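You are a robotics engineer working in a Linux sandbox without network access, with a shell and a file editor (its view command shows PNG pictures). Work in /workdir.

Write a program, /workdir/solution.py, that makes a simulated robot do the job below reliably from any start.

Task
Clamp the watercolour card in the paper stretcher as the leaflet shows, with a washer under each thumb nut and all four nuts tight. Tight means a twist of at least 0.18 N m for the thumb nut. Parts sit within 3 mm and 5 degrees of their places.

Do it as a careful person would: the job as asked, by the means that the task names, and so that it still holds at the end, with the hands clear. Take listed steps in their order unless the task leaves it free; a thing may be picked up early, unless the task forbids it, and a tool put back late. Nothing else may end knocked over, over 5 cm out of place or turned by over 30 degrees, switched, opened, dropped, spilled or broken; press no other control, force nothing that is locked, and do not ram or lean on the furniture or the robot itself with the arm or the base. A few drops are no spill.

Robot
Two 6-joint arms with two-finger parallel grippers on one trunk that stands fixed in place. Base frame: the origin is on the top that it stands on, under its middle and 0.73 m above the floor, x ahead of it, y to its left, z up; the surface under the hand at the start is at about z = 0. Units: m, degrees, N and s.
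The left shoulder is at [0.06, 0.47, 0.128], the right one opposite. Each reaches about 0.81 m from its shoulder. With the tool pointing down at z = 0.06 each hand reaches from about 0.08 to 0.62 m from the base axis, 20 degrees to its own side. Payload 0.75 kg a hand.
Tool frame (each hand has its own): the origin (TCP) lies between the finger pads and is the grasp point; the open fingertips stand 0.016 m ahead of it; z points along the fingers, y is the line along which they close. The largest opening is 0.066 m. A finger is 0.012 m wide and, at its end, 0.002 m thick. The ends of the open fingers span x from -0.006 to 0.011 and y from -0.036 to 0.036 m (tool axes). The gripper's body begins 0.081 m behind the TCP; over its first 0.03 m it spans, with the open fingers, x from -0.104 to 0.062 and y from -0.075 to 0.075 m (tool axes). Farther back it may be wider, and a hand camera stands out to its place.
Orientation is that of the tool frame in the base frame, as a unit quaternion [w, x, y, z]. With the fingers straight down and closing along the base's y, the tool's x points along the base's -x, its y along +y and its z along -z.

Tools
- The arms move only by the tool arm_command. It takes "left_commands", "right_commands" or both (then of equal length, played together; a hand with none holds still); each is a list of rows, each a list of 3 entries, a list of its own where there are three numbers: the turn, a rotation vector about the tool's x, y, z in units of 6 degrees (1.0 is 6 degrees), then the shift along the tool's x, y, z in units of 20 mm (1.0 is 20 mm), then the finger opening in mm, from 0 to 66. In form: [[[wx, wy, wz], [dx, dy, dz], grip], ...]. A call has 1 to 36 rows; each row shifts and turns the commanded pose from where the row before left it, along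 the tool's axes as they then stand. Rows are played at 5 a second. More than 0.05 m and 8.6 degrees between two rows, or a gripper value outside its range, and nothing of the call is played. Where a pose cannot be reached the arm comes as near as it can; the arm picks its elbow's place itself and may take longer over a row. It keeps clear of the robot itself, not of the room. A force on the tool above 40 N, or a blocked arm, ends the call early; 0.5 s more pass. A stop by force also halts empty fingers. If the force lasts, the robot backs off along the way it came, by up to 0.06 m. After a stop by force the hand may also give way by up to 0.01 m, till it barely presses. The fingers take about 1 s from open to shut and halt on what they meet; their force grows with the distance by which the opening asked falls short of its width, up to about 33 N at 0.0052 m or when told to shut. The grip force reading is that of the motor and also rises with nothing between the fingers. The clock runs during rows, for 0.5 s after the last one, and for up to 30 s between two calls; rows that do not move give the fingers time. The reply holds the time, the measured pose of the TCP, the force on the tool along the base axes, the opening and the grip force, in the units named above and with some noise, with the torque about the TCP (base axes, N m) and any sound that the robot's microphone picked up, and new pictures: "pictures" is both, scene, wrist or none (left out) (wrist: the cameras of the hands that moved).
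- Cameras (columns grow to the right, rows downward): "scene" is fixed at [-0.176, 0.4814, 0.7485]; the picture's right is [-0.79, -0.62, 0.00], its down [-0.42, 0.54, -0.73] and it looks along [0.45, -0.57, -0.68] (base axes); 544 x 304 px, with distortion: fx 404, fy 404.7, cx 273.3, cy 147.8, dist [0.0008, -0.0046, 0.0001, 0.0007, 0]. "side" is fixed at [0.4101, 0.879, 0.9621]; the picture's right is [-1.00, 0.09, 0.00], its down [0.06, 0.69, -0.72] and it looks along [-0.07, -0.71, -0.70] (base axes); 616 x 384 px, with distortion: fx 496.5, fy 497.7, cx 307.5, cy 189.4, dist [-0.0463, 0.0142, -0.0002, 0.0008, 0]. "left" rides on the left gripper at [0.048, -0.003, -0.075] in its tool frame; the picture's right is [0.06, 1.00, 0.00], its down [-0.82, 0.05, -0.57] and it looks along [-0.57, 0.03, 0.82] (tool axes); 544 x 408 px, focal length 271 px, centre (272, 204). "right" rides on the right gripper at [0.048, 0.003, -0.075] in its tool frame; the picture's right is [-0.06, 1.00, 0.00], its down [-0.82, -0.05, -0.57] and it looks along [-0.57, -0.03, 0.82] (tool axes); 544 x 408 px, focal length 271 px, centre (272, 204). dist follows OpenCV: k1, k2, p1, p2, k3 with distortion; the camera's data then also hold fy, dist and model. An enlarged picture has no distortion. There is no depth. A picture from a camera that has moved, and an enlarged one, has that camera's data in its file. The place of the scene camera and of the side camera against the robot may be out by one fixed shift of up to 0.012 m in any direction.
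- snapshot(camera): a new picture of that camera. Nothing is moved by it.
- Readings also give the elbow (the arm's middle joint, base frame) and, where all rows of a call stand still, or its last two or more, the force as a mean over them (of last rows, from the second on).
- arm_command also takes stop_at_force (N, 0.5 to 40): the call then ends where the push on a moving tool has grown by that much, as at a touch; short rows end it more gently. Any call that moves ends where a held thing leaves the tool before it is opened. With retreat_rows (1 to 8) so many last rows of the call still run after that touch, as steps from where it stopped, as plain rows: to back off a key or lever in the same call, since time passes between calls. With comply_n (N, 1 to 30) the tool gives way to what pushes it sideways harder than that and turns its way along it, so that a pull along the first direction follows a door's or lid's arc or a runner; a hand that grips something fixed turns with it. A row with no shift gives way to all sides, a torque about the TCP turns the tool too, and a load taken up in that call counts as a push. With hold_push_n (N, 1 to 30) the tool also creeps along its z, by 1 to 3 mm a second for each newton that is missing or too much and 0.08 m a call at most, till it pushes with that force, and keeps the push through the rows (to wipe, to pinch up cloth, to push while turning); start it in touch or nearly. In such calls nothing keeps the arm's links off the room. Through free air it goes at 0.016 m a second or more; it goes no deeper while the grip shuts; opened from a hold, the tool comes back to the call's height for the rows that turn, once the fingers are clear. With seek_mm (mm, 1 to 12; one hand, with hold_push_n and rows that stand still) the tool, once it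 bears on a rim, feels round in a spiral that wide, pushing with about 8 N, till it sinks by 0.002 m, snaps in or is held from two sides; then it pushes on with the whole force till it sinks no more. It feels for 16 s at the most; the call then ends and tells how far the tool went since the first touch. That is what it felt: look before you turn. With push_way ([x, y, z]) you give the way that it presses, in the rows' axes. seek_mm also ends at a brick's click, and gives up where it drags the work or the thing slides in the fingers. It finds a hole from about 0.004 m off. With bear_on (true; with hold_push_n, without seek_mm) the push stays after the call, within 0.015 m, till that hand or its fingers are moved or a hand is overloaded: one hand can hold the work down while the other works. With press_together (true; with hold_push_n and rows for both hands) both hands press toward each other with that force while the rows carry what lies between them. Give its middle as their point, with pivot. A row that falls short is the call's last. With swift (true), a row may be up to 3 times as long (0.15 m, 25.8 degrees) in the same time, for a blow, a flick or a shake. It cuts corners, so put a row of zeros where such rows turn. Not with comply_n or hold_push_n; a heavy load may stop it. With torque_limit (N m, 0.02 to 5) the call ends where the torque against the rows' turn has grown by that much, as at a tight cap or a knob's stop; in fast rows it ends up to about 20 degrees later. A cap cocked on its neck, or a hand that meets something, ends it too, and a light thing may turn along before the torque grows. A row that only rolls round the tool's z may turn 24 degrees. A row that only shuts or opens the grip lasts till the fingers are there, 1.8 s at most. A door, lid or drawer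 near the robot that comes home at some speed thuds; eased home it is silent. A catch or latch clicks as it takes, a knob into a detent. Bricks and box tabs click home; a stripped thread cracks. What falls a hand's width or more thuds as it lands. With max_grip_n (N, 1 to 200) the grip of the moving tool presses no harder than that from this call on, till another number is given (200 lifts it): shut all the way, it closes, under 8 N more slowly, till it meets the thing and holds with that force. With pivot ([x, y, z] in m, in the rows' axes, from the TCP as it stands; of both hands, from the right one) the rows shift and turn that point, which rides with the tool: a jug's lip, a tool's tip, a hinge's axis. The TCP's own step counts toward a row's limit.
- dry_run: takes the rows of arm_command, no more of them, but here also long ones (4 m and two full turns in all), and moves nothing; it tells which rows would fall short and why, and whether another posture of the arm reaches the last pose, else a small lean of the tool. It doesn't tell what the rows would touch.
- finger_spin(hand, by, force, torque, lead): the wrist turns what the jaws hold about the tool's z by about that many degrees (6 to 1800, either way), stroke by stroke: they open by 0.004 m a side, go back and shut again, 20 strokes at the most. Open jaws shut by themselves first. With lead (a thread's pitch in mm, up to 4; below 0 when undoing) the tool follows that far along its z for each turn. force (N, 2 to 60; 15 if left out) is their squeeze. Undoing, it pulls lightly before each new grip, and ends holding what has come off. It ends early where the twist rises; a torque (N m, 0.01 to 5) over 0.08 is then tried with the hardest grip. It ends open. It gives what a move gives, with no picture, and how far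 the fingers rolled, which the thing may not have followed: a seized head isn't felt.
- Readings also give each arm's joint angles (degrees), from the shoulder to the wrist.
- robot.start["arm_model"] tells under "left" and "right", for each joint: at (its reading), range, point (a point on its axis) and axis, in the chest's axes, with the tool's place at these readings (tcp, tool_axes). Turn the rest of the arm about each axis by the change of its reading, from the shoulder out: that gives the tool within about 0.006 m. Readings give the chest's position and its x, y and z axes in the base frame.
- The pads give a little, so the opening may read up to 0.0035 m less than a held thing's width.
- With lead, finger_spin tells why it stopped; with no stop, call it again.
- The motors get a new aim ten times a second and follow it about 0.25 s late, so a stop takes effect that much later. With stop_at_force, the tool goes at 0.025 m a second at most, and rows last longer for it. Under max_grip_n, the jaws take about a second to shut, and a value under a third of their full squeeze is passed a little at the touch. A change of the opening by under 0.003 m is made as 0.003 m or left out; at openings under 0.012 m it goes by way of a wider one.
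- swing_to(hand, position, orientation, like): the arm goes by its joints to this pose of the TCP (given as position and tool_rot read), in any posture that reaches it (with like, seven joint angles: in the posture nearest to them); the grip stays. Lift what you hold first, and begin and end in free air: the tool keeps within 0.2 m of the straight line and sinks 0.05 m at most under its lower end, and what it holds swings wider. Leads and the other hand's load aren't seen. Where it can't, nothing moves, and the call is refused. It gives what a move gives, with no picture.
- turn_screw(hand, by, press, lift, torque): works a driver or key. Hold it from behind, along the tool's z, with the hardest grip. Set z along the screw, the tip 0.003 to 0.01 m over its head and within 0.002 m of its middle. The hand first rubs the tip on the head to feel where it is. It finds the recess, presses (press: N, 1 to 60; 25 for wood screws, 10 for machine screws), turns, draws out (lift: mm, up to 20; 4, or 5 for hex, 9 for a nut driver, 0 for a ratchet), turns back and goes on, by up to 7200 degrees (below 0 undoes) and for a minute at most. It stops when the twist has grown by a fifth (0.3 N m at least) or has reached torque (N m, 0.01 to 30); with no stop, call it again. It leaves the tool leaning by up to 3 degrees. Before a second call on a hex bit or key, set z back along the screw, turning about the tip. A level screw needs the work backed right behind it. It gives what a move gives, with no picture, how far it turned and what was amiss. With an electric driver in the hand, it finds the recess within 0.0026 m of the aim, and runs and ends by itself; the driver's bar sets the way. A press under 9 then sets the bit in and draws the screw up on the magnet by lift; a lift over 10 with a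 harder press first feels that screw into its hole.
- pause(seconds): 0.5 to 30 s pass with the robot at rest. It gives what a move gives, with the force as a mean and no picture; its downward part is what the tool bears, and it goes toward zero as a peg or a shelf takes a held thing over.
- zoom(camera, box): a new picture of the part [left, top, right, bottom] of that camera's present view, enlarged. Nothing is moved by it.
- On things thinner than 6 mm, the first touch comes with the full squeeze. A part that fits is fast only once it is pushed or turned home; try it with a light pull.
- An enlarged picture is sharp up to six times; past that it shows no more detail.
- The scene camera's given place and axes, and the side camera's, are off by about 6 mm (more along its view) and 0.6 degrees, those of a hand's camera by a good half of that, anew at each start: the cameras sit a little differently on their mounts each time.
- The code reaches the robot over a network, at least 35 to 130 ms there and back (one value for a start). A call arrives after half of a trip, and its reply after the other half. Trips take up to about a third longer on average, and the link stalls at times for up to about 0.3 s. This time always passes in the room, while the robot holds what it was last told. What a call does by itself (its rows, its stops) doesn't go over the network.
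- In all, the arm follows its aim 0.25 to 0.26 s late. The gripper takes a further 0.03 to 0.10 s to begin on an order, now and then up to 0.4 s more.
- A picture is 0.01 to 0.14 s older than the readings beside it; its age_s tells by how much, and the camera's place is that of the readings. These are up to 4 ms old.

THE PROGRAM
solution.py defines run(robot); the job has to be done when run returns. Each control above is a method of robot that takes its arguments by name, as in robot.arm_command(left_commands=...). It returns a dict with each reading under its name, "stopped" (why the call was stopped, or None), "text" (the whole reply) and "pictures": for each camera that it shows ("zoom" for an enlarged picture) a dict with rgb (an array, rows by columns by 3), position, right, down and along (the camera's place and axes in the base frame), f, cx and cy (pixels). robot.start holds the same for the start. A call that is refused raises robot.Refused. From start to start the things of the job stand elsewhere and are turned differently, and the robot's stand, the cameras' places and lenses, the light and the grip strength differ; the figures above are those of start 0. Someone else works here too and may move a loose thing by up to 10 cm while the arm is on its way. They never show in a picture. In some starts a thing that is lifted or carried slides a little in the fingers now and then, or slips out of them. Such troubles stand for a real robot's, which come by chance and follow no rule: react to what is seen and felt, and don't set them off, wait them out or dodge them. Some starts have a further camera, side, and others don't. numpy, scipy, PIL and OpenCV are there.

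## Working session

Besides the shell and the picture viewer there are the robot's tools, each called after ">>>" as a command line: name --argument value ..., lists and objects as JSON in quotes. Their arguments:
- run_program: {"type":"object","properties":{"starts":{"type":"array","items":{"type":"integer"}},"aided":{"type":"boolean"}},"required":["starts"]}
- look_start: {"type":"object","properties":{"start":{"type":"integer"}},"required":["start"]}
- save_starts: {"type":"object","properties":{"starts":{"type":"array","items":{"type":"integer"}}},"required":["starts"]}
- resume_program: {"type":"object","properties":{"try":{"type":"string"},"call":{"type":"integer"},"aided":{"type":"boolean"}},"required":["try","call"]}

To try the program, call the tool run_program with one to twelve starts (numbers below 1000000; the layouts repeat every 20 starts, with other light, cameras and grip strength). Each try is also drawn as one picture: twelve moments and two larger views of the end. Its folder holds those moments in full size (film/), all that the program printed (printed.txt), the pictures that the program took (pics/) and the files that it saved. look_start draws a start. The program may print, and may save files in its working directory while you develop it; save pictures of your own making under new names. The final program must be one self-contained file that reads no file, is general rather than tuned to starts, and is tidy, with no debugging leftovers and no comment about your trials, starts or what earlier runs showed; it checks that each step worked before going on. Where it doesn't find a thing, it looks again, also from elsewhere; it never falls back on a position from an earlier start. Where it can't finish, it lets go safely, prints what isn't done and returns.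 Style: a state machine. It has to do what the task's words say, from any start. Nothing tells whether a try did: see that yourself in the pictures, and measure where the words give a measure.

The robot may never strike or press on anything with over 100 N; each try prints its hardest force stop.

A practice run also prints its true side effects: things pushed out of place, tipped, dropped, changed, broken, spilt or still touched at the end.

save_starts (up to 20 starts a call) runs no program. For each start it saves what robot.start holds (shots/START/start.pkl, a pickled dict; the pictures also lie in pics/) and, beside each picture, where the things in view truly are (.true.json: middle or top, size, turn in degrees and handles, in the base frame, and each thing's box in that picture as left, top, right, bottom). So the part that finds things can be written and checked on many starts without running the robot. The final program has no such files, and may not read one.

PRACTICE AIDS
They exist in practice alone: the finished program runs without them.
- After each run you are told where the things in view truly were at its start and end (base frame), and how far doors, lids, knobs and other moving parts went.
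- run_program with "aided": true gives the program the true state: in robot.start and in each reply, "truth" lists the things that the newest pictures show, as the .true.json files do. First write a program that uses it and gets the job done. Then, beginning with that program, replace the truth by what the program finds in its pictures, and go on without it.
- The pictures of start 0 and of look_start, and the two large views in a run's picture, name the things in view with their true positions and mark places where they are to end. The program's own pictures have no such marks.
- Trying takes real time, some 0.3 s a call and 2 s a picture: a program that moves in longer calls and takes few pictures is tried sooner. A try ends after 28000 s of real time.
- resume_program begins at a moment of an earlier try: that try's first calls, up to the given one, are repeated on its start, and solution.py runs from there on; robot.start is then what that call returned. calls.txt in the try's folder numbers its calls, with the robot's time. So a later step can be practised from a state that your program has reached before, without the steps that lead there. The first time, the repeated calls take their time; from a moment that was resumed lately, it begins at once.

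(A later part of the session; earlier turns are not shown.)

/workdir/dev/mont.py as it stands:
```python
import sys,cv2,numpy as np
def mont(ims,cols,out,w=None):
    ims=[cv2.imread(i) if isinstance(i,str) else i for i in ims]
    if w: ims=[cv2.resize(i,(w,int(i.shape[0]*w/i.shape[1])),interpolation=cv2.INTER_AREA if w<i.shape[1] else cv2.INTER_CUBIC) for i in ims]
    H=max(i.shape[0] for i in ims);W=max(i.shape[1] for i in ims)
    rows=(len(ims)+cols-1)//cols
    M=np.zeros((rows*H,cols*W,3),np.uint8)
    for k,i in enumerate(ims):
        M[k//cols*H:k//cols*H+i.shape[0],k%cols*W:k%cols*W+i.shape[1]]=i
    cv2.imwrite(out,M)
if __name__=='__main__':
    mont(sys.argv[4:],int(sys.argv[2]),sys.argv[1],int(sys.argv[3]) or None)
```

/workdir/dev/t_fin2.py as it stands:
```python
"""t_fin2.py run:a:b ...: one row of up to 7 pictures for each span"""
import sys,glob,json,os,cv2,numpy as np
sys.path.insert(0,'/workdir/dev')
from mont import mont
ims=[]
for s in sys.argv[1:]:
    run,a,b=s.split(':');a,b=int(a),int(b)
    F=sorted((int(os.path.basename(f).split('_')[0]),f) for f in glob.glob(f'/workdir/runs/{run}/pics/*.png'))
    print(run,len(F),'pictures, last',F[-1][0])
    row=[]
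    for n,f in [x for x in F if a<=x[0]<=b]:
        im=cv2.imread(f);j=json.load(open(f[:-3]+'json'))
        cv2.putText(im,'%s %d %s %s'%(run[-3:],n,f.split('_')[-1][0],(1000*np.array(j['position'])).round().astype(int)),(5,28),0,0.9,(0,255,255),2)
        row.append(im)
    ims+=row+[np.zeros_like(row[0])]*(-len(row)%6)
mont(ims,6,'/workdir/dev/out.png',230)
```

```bash
cd /workdir && cat dev/src/80_hands.py && cat dev/src/72_eyes.py
```

```text
# ---------------------------------------------------------------- taking and placing

class StudSearch:
    """A cloud of the ways in which the aim at the studs may be off; each dab that fails thins it out."""

    def __init__(self, mouths):
        self.steps = np.random.default_rng(0).normal(size=(400, 6)) * (0, 0, np.radians(0.3), 0.0009, 0.0009, 0)
        self.steps[0] = 0
        self.spots = (self.steps[:, None, 3:] + np.cross(self.steps[:, None, :3], mouths))[..., :2]
        self.weights = np.ones(len(self.steps))
        self.tried = False

    def chances(self, offsets):
        return 0.04 + 0.86 * ramp(np.linalg.norm(self.spots - offsets[:, :2], axis=2), 0.0013, 0.0004)

    def learn(self, track, entered):
        """Takes in where the mouths were during a dab, and which of them went on."""
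        chances = np.max([self.chances(offsets) for offsets in track], 0)
        self.weights *= np.where(entered, chances, 1 - chances).prod(1)
        self.tried = True

    def aim(self):
        return self.steps[np.argmax([self.weights @ self.chances(spot).prod(1) for spot in self.spots]) * self.tried]


class Handler:
    """The moves of a hand with a bar, a washer or a nut."""

    TIPS = np.array([TIP * UP])
    DABS = 15
    DABS_PER_LOOK = 5

    def __init__(self, cell, lookout, planner):
        self.cell, self.lookout, self.planner = cell, lookout, planner

    def take(self, part, move):
        """Takes a part from where it lies, or from the other hand. The fingertips keep off the card, which they would drag."""
        cell, arm, grip = self.cell, move.arm, move.grip
        giver = cell.holder(part)
        spare = 0.002 * (part.kind is WASHER and cell.on_base(part) and part.place[2, 3] < BASE_TOP + BAR_THICK / 2)

        def grasp(back=0.0):
            tool = part.place @ move.twin @ inverse(grip.place)
            return shifted(tool, (back + spare) * way_out(tool))

        arm.opening = grip.width + FINGER_ROOM
        cell.travel(arm, arm.reach(grasp(HOVER)), look=True, rest=2)
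        self.lookout.confirm(arm, part)
        arm.glide(grasp(0.012), look=True)
        arm.settle(grasp(0.012), self.TIPS, 0.0015, 0.003)
        self.lookout.confirm(arm, part)
        arm.glide(grasp(), free=False, look=True)
        arm.settle(grasp(), self.TIPS, 0.002, 0.0012, tries=4)
        say('   at grasp', mm(difference(arm.tool, grasp())), arm.force)
        self.lookout.confirm(arm, part)
        held = inverse(arm.tool) @ part.place @ move.twin
        arm.set_fingers(0.0)
        say('   shut gap %.1f' % (1000 * arm.gap))
        if not -0.004 < arm.gap - grip.width < 0.003:
            raise Trouble(f"the fingers missed the {part.kind.name}")
        if giver:
            self.release(giver)
        arm.part, arm.grip, arm.width = part, pose(held[:3, 3] * (1, 0, 1), grip.place[:3, :3]), grip.width
        over_base = cell.on_base(part) and not giver
        arm.rise((HOVER + 0.015 * over_base) * way_out(arm.tool), look=True, rest=2)
        self.lookout.check_grip(arm)
        say(true(arm, 'lifted'))

    def bring(self, arm, goal, rise):
        """Takes the held part to some height over a place. Returns the twin that suits the arm there."""
        kind, grip = arm.part.kind, Grip(arm.grip, arm.width)
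        for spare, solids in ((0.002, self.cell.solids()), (0.006, self.cell.solids()), (0.006, self.cell.fixed[:1])):
            _, twin = self.planner.hold(arm, kind, shifted(goal, spare * UP), grip, solids, rise=rise - spare)
            if twin is not None:
                self.cell.travel(arm, arm.reach(shifted(goal @ twin, rise * UP) @ inverse(arm.grip)), look=True, rest=2)
                return twin
        raise Trouble(f"the {kind.name} cannot be put there as it is held")

    def lower(self, arm, place, keep=False):
        """Moves the held part to a place. Returns where its mouths are then.

        A washer that lands on a stud tips in the fingers, so it counts as high as its raised edge.
        """
        arm.glide(place @ inverse(arm.grip), stride=0.005, free=False, look=True)
        self.lookout.check_grip(arm, keep)
        say('   lower', mm(difference(arm.part.place, place)), arm.force, true(arm, place=arm.part.place))
        kind, reached = arm.part.kind, arm.part.place
        return apply(reached, kind.mouths) + (kind is WASHER) * WASHER_RADIUS * np.hypot(*reached[:2, 2]) * UP

    def take_aim(self, arm, spot):
        """Hovers over a spot of the base and looks. Returns where this hand's camera will see the part at that spot."""
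        cell, part = self.cell, arm.part
        self.lower(arm, shifted(cell.base @ spot, 0.012 * UP), keep=True)
        if part.kind.radius or not self.lookout.measure(arm):
            self.lookout.track_base([arm.view()], arm)
            return cell.base @ spot
        measured = part.place
        self.lookout.check_grip(arm)
        return moved(cell.base @ spot, difference(part.place, measured) * (0, 0, 1, 1, 1, 0))

    def find_studs(self, arm, spot):
        """Dabs the held part down from the spot where its mouths are level with the studs' tips, till it goes on."""
        kind = arm.part.kind
        search = StudSearch(kind.mouths @ (self.cell.base @ spot)[:3, :3].T)
        for attempt in range(self.DABS):
            if attempt % self.DABS_PER_LOOK == 0:
                goal = self.take_aim(arm, spot)
                search.weights **= 0.5
            aim, tips = moved(goal, search.aim()), apply(goal, kind.mouths)
            say('   dab', attempt, mm(search.aim()))
            self.lower(arm, shifted(aim, 0.006 * UP), keep=True)
            over = shifted(aim, 0.003 * UP) @ inverse(arm.grip)
            arm.glide(over, stride=0.005, look=True)
            arm.settle(over, apply(arm.grip, kind.mouths), 0.0005, 0.0012)
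            say('   over', mm(difference(arm.tool, over)), arm.force)
            track = [apply(arm.tool @ arm.grip, kind.mouths) - tips]
            for depth, least in ((0.0035, 0.001), (0.0065, 0.0035), (0.011, 0.006))[:2 + (kind is WASHER)]:
                track.append(self.lower(arm, shifted(aim, -depth * UP)) - tips)
                if track[-1][:, 2].max() > -least:
                    search.learn(track, track[-1][:, 2] < -least - 0.001)
                    break
            else:
                if kind is not WASHER or self.lookout.sees_stud(arm) or arm.part.setbacks >= 2:
                    return aim
        raise Trouble(f"the {kind.name} does not go onto its stud")

    def thread_on(self, arm, seat):
        """Lowers the held part over its studs, as far as it slides.

        A long bar is drawn outward to make room for the short ones, before it comes down on the card.
        """
        cell, kind = self.cell, arm.part.kind
        home = kind.seats[seat]
        rise = STUD_HEIGHT - apply(home, kind.mouths)[0, 2]
        twin = self.bring(arm, cell.base @ home, rise + 0.012)
        self.lookout.check_grip(arm)
        goal = shifted(self.find_studs(arm, shifted(home @ twin, rise * UP)), (kind.drop - rise) * UP)
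        outward = unit((goal[:3, 3] - cell.base[:3, 3]) * (1, 1, 0))
        with suppress(Trouble):
            if kind is SHORT_BAR:
                self.ease_in(arm, goal, outward)
            elif kind is LONG_BAR:
                for out, height in ((0, 0.008), (0.0025, 0.006), (0.0025, 0.001)):
                    self.lower(arm, shifted(goal, out * outward + height * UP))
            else:
                self.lower(arm, goal)
        if arm.part:
            self.release(arm)

    def ease_in(self, arm, goal, outward):
        """Lowers a short bar past the long bars' steps. Where it catches, it is levelled and leant another way."""
        floor = apply(goal, SHORT_BAR.mouths)[0, 2]
        for along, out in ((0, 0.0015), (0.002, 0.002), (-0.002, 0.002), (0, 0.0035), (0.0035, 0.003), (-0.0035, 0.003)):
            aim = shifted(goal, along * goal[:3, 0] + out * outward)
            for _ in range(2):
                self.lower(arm, shifted(aim, (BAR_THICK / 2 + 0.003) * UP), keep=True)
            if self.lower(arm, aim)[:, 2].max() < floor + 0.004:
                return

    def drag(self, part, goals):
        """Presses the open fingertips on a part and drags it to one of the goals."""
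        move = self.planner.dragging(part, goals)
        if move is None:
            raise Trouble(f"neither hand can get at the {part.kind.name}")
        arm, above = move.arm, part.place @ move.twin @ inverse(move.grip.place)
        arm.opening = move.grip.width + FINGER_ROOM
        tips = np.array([(0, side * arm.opening / 2, TIP) for side in (-1, 1)])
        self.cell.travel(arm, arm.reach(shifted(above, HOVER * UP)))
        arm.glide(above, look=True)
        arm.settle(above, tips, 0.002)
        arm.glide(shifted(above, -0.009 * UP), stride=0.004, free=False, look=True)
        end = moved(arm.tool, np.r_[0, 0, difference(move.goal, part.place)[2:5], -0.004])
        say('   touch', mm(difference(arm.tool, above)), arm.force)
        arm.glide(end, stride=0.003, free=False, look=True)
        arm.settle(end, tips, 0.0008, 0.01, tries=4, push=2 * TOUCH)
        say('   dragged', mm(difference(arm.tool, end)), arm.force)
        part.place = move.goal
        arm.rise(HOVER * UP, rest=0)

    def put_down(self, arm, goal):
        twin = self.bring(arm, goal, HOVER)
        with suppress(Trouble):
            self.lookout.check_grip(arm)
        if self.cell.room_for(arm, goal @ twin @ inverse(arm.grip)) < -0.003:
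            raise Trouble(f"there is no room for the hand as it holds the {arm.part.kind.name}")
        for rise in (0.008, 0.0):
            tool = shifted(goal @ twin, rise * UP) @ inverse(arm.grip)
            arm.glide(tool, free=rise > 0, look=True)
            arm.settle(tool, self.TIPS, 0.003, 0.002, tries=2)
        say(true(arm, 'put down'))
        self.release(arm)

    def lay_aside(self, arm):
        """Lays the held part on a free spot, on the face that is turned away from the hand."""
        if arm.tool[2, 3] < 0.1:
            arm.rise(HOVER * UP, rest=0)
        back = -arm.grip[2, :3]
        face = np.sign(back) * (np.abs(back) == np.abs(back).max())
        stances = [about(UP, yaw) @ swing(face, UP) for yaw in range(0, 360, 90)]
        goals = self.planner.rests(arm.part, stances, [(0, arm, Grip(arm.grip, arm.width))])
        if not goals:
            raise Trouble(f"there is no room to lay the {arm.part.kind.name} down")
        self.put_down(arm, goals[0][1])

    def let_down(self, arm):
        """Lowers the held part where it is till the hand lags behind, and lets go of it."""
        start = arm.tool
        height = apply(start @ arm.grip, arm.part.kind.cloud)[:, 2].min()
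        with suppress(Trouble):
            for depth in np.arange(0.005, height + 0.005, 0.005):
                arm.glide(shifted(start, -depth * UP), free=False)
                if arm.tool[2, 3] > start[2, 3] - depth + 0.007:
                    break
        if arm.part:
            self.release(arm)

    def release(self, arm):
        arm.part.place, arm.part = arm.tool @ arm.grip, None
        arm.relax(rest=0)
        arm.set_fingers(arm.width + FINGER_ROOM)
        arm.rise(HOVER * way_out(arm.tool), rest=0)

    def withdraw(self, arm):
        """Lifts an empty hand out of the things, once its fingers are free of them."""
        if arm.tool[2, 3] < 0.11:
            if arm.opening == 0 and arm.gap > 0.002:
                arm.set_fingers(arm.gap + FINGER_ROOM)
            arm.rise(HOVER * way_out(arm.tool), rest=0)


# ---------------------------------------------------------------- keeping track of the parts

class Lookout:
    """Finds the parts with the hands' cameras and keeps the cell's list of them true."""

    def __init__(self, cell):
        self.cell = cell

    def allowed(self, kind, without=None):
        """A test for the places where a part of this kind may yet turn up; on top of a seated part is one."""
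        cell = self.cell
        taken = [part for part in cell.lying(without) if part.kind is not CARD or kind is CARD]

        def test(points):
            x, y, _ = np.moveaxis(apply(inverse(cell.base), points), -1, 0)
            free = (x > -0.29) & (x < BOARD_HALF[0] + 0.03) & (y > -WALL) & (y < np.where(x < -0.17, 0.5, 0.42))
            for arm in cell.arms:
                free &= np.linalg.norm(points[..., :2] - arm.chain.shoulder[:2], axis=-1) > 0.1
            for part in taken:
                local = apply(inverse(levelled(part.place)), points)
                beside = (np.abs(local[..., :2]) > part.kind.size[:2] + 0.009 * (kind is WASHER)).any(-1)
                free &= beside | (part.done & (local[..., 2] > part.kind.half[2]))
            return free
        return test

    def finds(self, kind, views, without=None, **window):
        """Good fits of unlisted parts of this kind: on the work top, then on the bars that are home."""
        cell, allowed = self.cell, self.allowed(kind, without)
        plans = [Plan(views, 0.04 if kind is CARD else 0.02, **window)]
        if any(part.done for part in cell.parts if part.kind is LONG_BAR):
            plans.append(Plan(views, BASE_TOP + BAR_THICK + kind.half[2], cell.base[:2, 3], np.add(BASE_HALF, 0.03)))
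        return (fit for plan in plans for fit in search(kind, plan, allowed, cell.screens(without))
                if fit.rating > 0.6 and allowed(fit.place[:3, 3]))

    def missing(self, kind):
        return len(kind.seats) - sum(part.kind is kind for part in self.cell.parts)

    def gather(self, views):
        """Adds to the list what the views show of the parts that are missing from it."""
        for kind in (CARD, LONG_BAR, SHORT_BAR, NUT, WASHER):
            fits = self.finds(kind, views) if self.missing(kind) else ()
            for fit in sorted(fits, key=lambda fit: -fit.rating):
                say('   candidate', kind.name, '%.2f %.2f' % (fit.rating, fit.weakest), fit.place[:3, 3] * 1000)
                if self.missing(kind) and (fit.weakest > 0.25 or fit.rating > 0.7) and self.allowed(kind)(fit.place[:3, 3]):
                    self.cell.add(Part(kind, tidied(kind, fit.place)))

    def survey(self, views=()):
        """Looks over the whole work top, and once more from elsewhere if a part is still missing."""
        cell, views = self.cell, list(views)
        spots = apply(cell.base, [(x, y, -0.02) for x in np.arange(-0.28, 0.19, 0.02) for y in np.arange(-0.57, 0.5, 0.02)])
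        spots = spots[self.allowed(CARD)(spots) | (np.abs(apply(inverse(cell.base), spots)[:, 1]) < 0.4)]

        def cover(shown, eye):
            sight = eye - spots
            return shown * (sight[:, 2] / np.linalg.norm(sight, axis=1)) ** 3

        covered = sum(cover(view.shows(view.project(spots)), view.camera[:3, 3]) for view in views)
        for wanted in (0.6, 1.8):
            for arm in sorted(cell.arms, key=lambda arm: abs(arm.tool[1, 3])):
                mine = spots[:, 1] * arm.chain.side > -0.02
                options = [(joints, cover(arm.sees(tool, spots), point - sight))
                           for point in spots[mine][::53] for joints, tool, sight in cell.viewpoints(arm, point, 0.35, (0, 20))
                           if cell.room_for(arm, tool, cell.fixed) > 0.06]
                for _ in range(6):
                    gains = [np.minimum(gain, np.maximum(wanted - covered, 0))[mine].sum() for _, gain in options]
                    best = np.argmax([gain * (1 - arm.effort(joints) / 400) for gain, (joints, _) in zip(gains, options)])
                    if gains[best] < 4:
                        break
                    joints, gain = options.pop(best)
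                    arm.opening = WIDE_OPEN
                    cell.travel(arm, joints, look=True)
                    views.append(arm.view())
                    covered = covered + gain
            self.gather(views)
            if not any(self.missing(kind) for kind in KINDS):
                return

    def views_of(self, arm, points, distance, screens=(), unlike=()):
        """Views of some points from two sides, as far as the arm can get them, and unlike some earlier views."""
        views = []
        for _ in range(2):
            sights = [points.mean(0) - view.camera[:3, 3] for view in (*unlike, *views)]
            options = (self.cell.viewpoint(arm, points, distance * factor, sights, screens) for factor in (1, 1.3, 1.7))
            joints = next((joints for joints in options if joints is not None), None)
            if joints is not None:
                arm.opening = WIDE_OPEN
                self.cell.travel(arm, joints, look=True)
                views.append(arm.view())
        return views

    def close_views(self, arm, part, place, unlike=()):
        return self.views_of(arm, apply(place, part.kind.cloud), part.kind.distance, self.cell.screens(part), unlike)

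    def confirm(self, arm, part):
        """Makes sure from the hand's newest picture that a part is still there, and corrects its place.

        An edge of the card may not show against pale things, so the others have to do at a second go.
        """
        fit = rated_fit(part.kind, [arm.view()], part.place, spread(0.7, [0.002, 0.002, 0.001]), (8, 5, 3),
                        self.cell.screens(part, arm))
        say('   check', part.kind.name, '%.2f %.2f' % (fit.rating, fit.weakest), mm(difference(fit.place, part.place)), true(arm, part=part, place=fit.place))
        pinned = fit.weakest > 0.1 or (part.kind is CARD and part.setbacks)
        if fit.rating < (0.33 if part.kind.radius else 0.5) or not pinned:
            raise Trouble(f"the {part.kind.name} has been moved")
        part.place = shifted(part.place, fit.place[:3, 3] - part.place[:3, 3])

    def check_grip(self, arm, keep=True):
        """Sees how the held part sits in the fingers. A passing strain is not kept as its grip.

        This camera looks along a bar, so it is left to the other one to tell how far that has slid.
        A washer is tried at several tilts; shadows easily make it look rounder than it is, but not flatter.
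        """
        kind, tool, view = arm.part.kind, arm.tool, arm.view()
        degrees = {NUT: (3, 10, 3), WASHER: (1, 1, 3)}.get(kind, (2, 3, 1))
        play = spread(degrees, (0.003, 0.0005, 0.003), arm.grip[:3, 3], TIP * UP)
        if not kind.radius:
            along = np.r_[0, 0, 0, arm.grip[:3, 0]] / 0.00003
            play = np.linalg.inv(np.linalg.inv(play) + np.outer(along, along))
        axes, fits = np.kron(np.eye(2), tool[:3, :3]), []
        for tilt in (0, 10, 20, 32, -10, -20) if kind is WASHER else [0]:
            guess = tool @ moved(arm.grip, np.radians([0, tilt, 0, 0, 0, 0]))
            fit = rated_fit(kind, [view], guess, axes @ play @ axes.T, (14, 8, 4, 3))
            fits.append((max(0.003 * tilt, -0.012 * tilt) - fit.support, fit))
        _, fit = cheapest(fits)
        say('   grip', kind.name, '%.2f %.2f %.2f' % (fit.rating, fit.support, fit.weakest), mm(difference(inverse(tool) @ fit.place, arm.grip)), 'gap %.1f' % (1000 * arm.gap))
        if (fit.rating < 0.45 and fit.support < 0.6) or abs(arm.gap - arm.width) > 0.004:
            raise Trouble(f"the {kind.name} is not where it should be in the fingers")
        arm.part.place = fit.place
        if keep:
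            arm.grip = inverse(tool) @ fit.place

    def sees_stud(self, arm):
        """Whether a stud stands out in front of the held washer in the hand's newest picture; it is far the brighter."""
        view, place = arm.view(), arm.part.place
        sight = unit(apply(inverse(place), view.camera[:3, 3]))
        behind = -sight * (1, 1, 0) * min(0.005 / sight[2], 0.0045 / np.hypot(*sight[:2]))
        rim = WASHER.cloud[1::2] * (1, 1, 0)
        top = place @ pose(WASHER_THICK / 2 * UP)
        stud, face = (np.median(view.sample(view.image[..., 1], view.project(apply(top, points))[None])) + 5
                      for points in (behind + 0.13 * rim, 0.7 * rim))
        say('   stud %.2f' % (stud / face))
        return stud > 1.6 * face

    def measure(self, arm):
        """The other hand looks where the held bar and the base are. Returns whether it saw the bar.

        The bar's height and lean are already well known from its own hand's camera.
        """
        cell, part, helper = self.cell, arm.part, self.cell.other(arm)
        arm.relax(look=True)
        views = self.close_views(helper, part, arm.tool @ arm.grip)
        arm.play([], look=True)
        part.place = arm.tool @ arm.grip
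        axes = np.kron(np.eye(2), part.place[:3, :3])
        doubt = axes @ spread((1, 1, 0.5), (0.006, 0.0015, 0.0007)) @ axes.T
        fit = rated_fit(part.kind, views, part.place, doubt, (24, 14, 8, 5, 3), cell.screens(part))
        say('   measured %.2f %.2f' % (fit.rating, fit.weakest), len(views), mm(difference(fit.place, part.place)), true(arm, place=fit.place))
        if fit.rating > 0.55:
            part.place, arm.grip = fit.place, inverse(arm.tool) @ fit.place
            self.track_base(views)
        cell.park(helper)
        return fit.rating > 0.55

    def fit_base(self, views, guess, doubt, reaches, viewer=None):
        """A fit of the base together with the bars that are home on it."""
        cell = self.cell
        bars = [part for part in cell.parts if part.done and part.kind in (LONG_BAR, SHORT_BAR)]
        others = [(part.kind.shape, part.place) for part in cell.parts if part not in bars] + cell.busy_hands(viewer)
        riders = [(bar.kind.shape, bar.kind.seats[bar.seat]) for bar in bars]
        return Fit(views, cell.base_shape, guess, doubt, reaches, others, riders)

    def track_base(self, views, viewer=None):
        """Follows the base, which has some play between its cleats."""
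        doubt = spread((0.01, 0.01, 0.5), (0.0015, 0.0015, 0.0001))
        fit = self.fit_base(views, self.cell.base, doubt, (10, 6, 4, 3), viewer)
        say('   base %.2f %.2f' % (fit.support, fit.weakest), fit.count, mm(difference(fit.place, self.cell.base)))
        if fit.support > 0.5:
            self.cell.place_base(fit.place)

    def refind_base(self, arm):
        """Looks at the whole base from two sides, in case it has been pushed out of its cleats."""
        cell, doubt = self.cell, spread((0.01, 0.01, 3), (0.01, 0.01, 0.0001))
        views = self.views_of(arm, apply(cell.base, cell.base_shape.points[::4]), 0.36)
        steps = [np.zeros(6), *cell.chance.multivariate_normal(np.zeros(6), doubt, 8)]
        fit = max((self.fit_base(views, moved(cell.base, step), doubt, (18, 10, 5, 3)) for step in steps),
                  key=lambda fit: fit.support + fit.weakest)
        say('   refound base %.2f %.2f' % (fit.support, fit.weakest), fit.count, mm(difference(fit.place, cell.base)))
        if fit.support > 0.55 and fit.weakest > 0.3:
            cell.place_base(fit.place)

    def follow_nut(self, arm, nut):
        """Finds a nut on its stud in the hand's newest picture; the base may have given way."""
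        view = arm.view()
        fit = max((rated_fit(NUT, [view], guess, spread(0.5, 0.003), (14, 8, 4, 3))
                   for guess in (nut.place, slide_onto(view, NUT.shape, nut.place, 30))), key=lambda fit: fit.rating)
        say('      nut %.2f' % fit.rating, 1000 * apply(inverse(arm.tool), fit.place[:3, 3]), true(arm, part=nut, place=fit.place))
        if fit.rating < 0.6:
            raise Trouble("a thumb nut is not between the fingers")
        nut.place = shifted(nut.place, fit.place[:3, 3] - nut.place[:3, 3])

    def seat_miss(self, arm, part):
        """How far the corners of a part on a seat are from their places, in the base's axes; None if it is not there."""
        cell, kind, views = self.cell, part.kind, []
        for _ in range(2):
            views = self.close_views(arm, part, cell.base @ kind.seats[part.seat], views)
            self.track_base(views)
            goal = cell.seat_place(part, part.seat)
            guess = part.place if kind is CARD else shifted(goal, (kind is NUT and not part.tight) * THREAD_LENGTH * UP)
            doubt = spread((1, 1, 3), (0.005, 0.005, 0.001)) if kind is CARD else spread((3, 3, 0.5), (0.001, 0.001, 0.004))
            fit = rated_fit(kind, views, guess, doubt, (12, 7, 4, 3), cell.screens(part))
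            say('   seated? %.2f %.2f' % (fit.rating, fit.weakest), len(views), mm(difference(fit.place, goal)), true(arm, part=part, place=fit.place))
            if fit.rating > 0.55:
                part.place = fit.place
                return (apply(fit.place, kind.cloud) - apply(goal, kind.cloud)) @ cell.base[:3, :3]
        return None

    def inspect(self, arm, part):
        """Takes a close look at a part from two sides; follows it if it has been moved."""
        cell, kind, views = self.cell, part.kind, []
        for _ in range(3):
            views = self.close_views(arm, part, part.place, views)
            if not views:
                break
            fit = identify(kind, views, levelled(part.place), cell.screens(part))
            alone = [rated_fit(kind, [view], fit.place, spread(0.5, 0.0007), (3,), cell.screens(part)).rating for view in views]
            say('   inspect',kind.name,fit.place[:3,3]*1000,'tilt %.0f'%angle_between(fit.place[:3,2],UP),'%.2f'%fit.rating,np.array(alone))
            if fit.rating > 0.68 and alone[-1] > 0.55:
                part.place = tidied(kind, fit.place)
                sunk = -clearance(cell.fixed[:2], apply(part.place, kind.cloud))
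                part.place = shifted(part.place, np.clip(sunk, 0, 0.0015) * UP)
                return
            window = {"middle": part.place[:2, 3], "reach": [0.13 + kind.size.max()] * 2}
            fit = next(self.finds(kind, views[-1:], part, **window), None)
            if fit is None:
                break
            part.place = fit.place
        cell.parts.remove(part)
        raise Trouble(f"a {kind.name} is not where it was seen")
```

```bash
cd /workdir && python3 - <<'E'
import cv2,glob,numpy as np
ims=[]
for n in (617,618,620,621,622,626,627,629,630,631,633,640):
    f=glob.glob(f'runs/038_start322/pics/{n}_*.png')[0]
    im=cv2.imread(f)[10:250,150:400] if n!=640 else cv2.imread(f)[10:250,50:300]
    im=cv2.resize(im,None,fx=1.35,fy=1.35,interpolation=cv2.INTER_CUBIC)
    im=(255*(im/255.)**0.7).astype(np.uint8)
    cv2.putText(im,str(n),(5,20),0,0.7,(0,255,255),2)
    ims.append(im)
cv2.imwrite('dev/out.png',np.vstack([np.hstack(ims[i:i+4]) for i in (0,4,8)]))
E
```

```text
(no output)
```

View /workdir/dev/out.png

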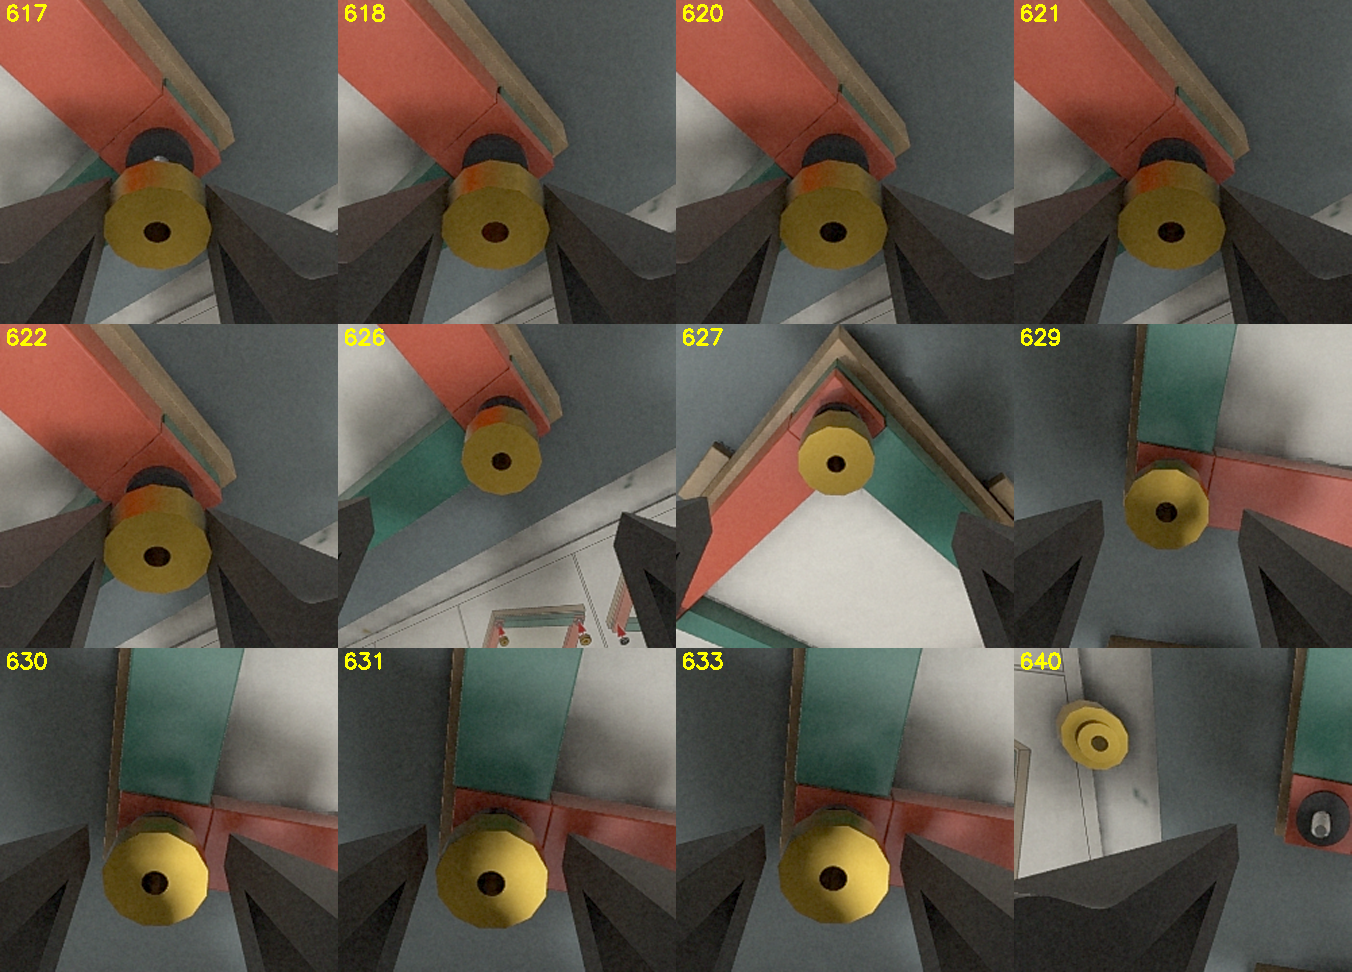

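```bash
cd /workdir && sed -n 340,420p runs/038_start337/calls.txt | cut -c1-22 | paste - - - - - - - - | cut -c1-200; python3 dev/t_fin2.py 038_start337:385:432
```

```text
340 788.1 s arm_comman	341 791.7 s arm_comman	342 796.3 s arm_comman	343 798.9 s arm_comman	344 803.6 s arm_comman	345 811.5 s arm_comman	346 812.7 s arm_comman	347 813.8 s arm_comman
348 815.2 s arm_comman	349 816.8 s arm_comman	350 821.8 s arm_comman	351 823.1 s arm_comman	352 824.1 s arm_comman	353 824.9 s arm_comman	354 826.0 s arm_comman	355 827.2 s arm_comman
356 831.8 s arm_comman	357 839.4 s arm_comman	358 846.4 s arm_comman	359 855.1 s arm_comman	360 858.1 s arm_comman	361 859.3 s arm_comman	362 860.3 s arm_comman	363 861.3 s arm_comman
364 862.3 s arm_comman	365 863.2 s arm_comman	366 864.2 s arm_comman	367 865.6 s arm_comman	368 867.2 s arm_comman	369 870.6 s arm_comman	370 871.4 s swing_to	371 872.5 s arm_comman
372 878.4 s arm_comman	373 882.6 s arm_comman	374 892.2 s arm_comman	375 894.7 s arm_comman	376 900.5 s arm_comman	377 908.1 s arm_comman	378 911.8 s arm_comman	379 914.2 s arm_comman
380 917.8 s arm_comman	381 925.6 s arm_comman	382 927.9 s arm_comman	383 929.9 s arm_comman	384 933.0 s arm_comman	385 936.2 s arm_comman	386 938.6 s arm_comman	387 958.7 s arm_comman
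388 961.5 s arm_comman	389 963.7 s arm_comman	390 967.5 s arm_comman	391 971.9 s arm_comman	392 973.6 s arm_comman	393 978.8 s arm_comman	394 981.4 s arm_comman	395 985.0 s arm_comman
396 986.9 s arm_comman	397 1005.0 s arm_comma	398 1006.8 s arm_comma	399 1009.1 s arm_comma	400 1013.4 s arm_comma	401 1017.4 s arm_comma	402 1019.4 s arm_comma	403 1022.6 s arm_comma
404 1024.6 s arm_comma	405 1041.4 s arm_comma	406 1043.6 s arm_comma	407 1046.9 s arm_comma	408 1050.3 s arm_comma	409 1054.2 s arm_comma	410 1056.0 s arm_comma	411 1058.9 s arm_comma
412 1063.1 s arm_comma	413 1067.3 s arm_comma	414 1072.5 s arm_comma	415 1075.3 s arm_comma	416 1089.7 s arm_comma	417 1091.7 s arm_comma	418 1094.3 s arm_comma	419 1097.7 s arm_comma
420 1100.7 s arm_comma							
038_start337 395 pictures, last 527
```

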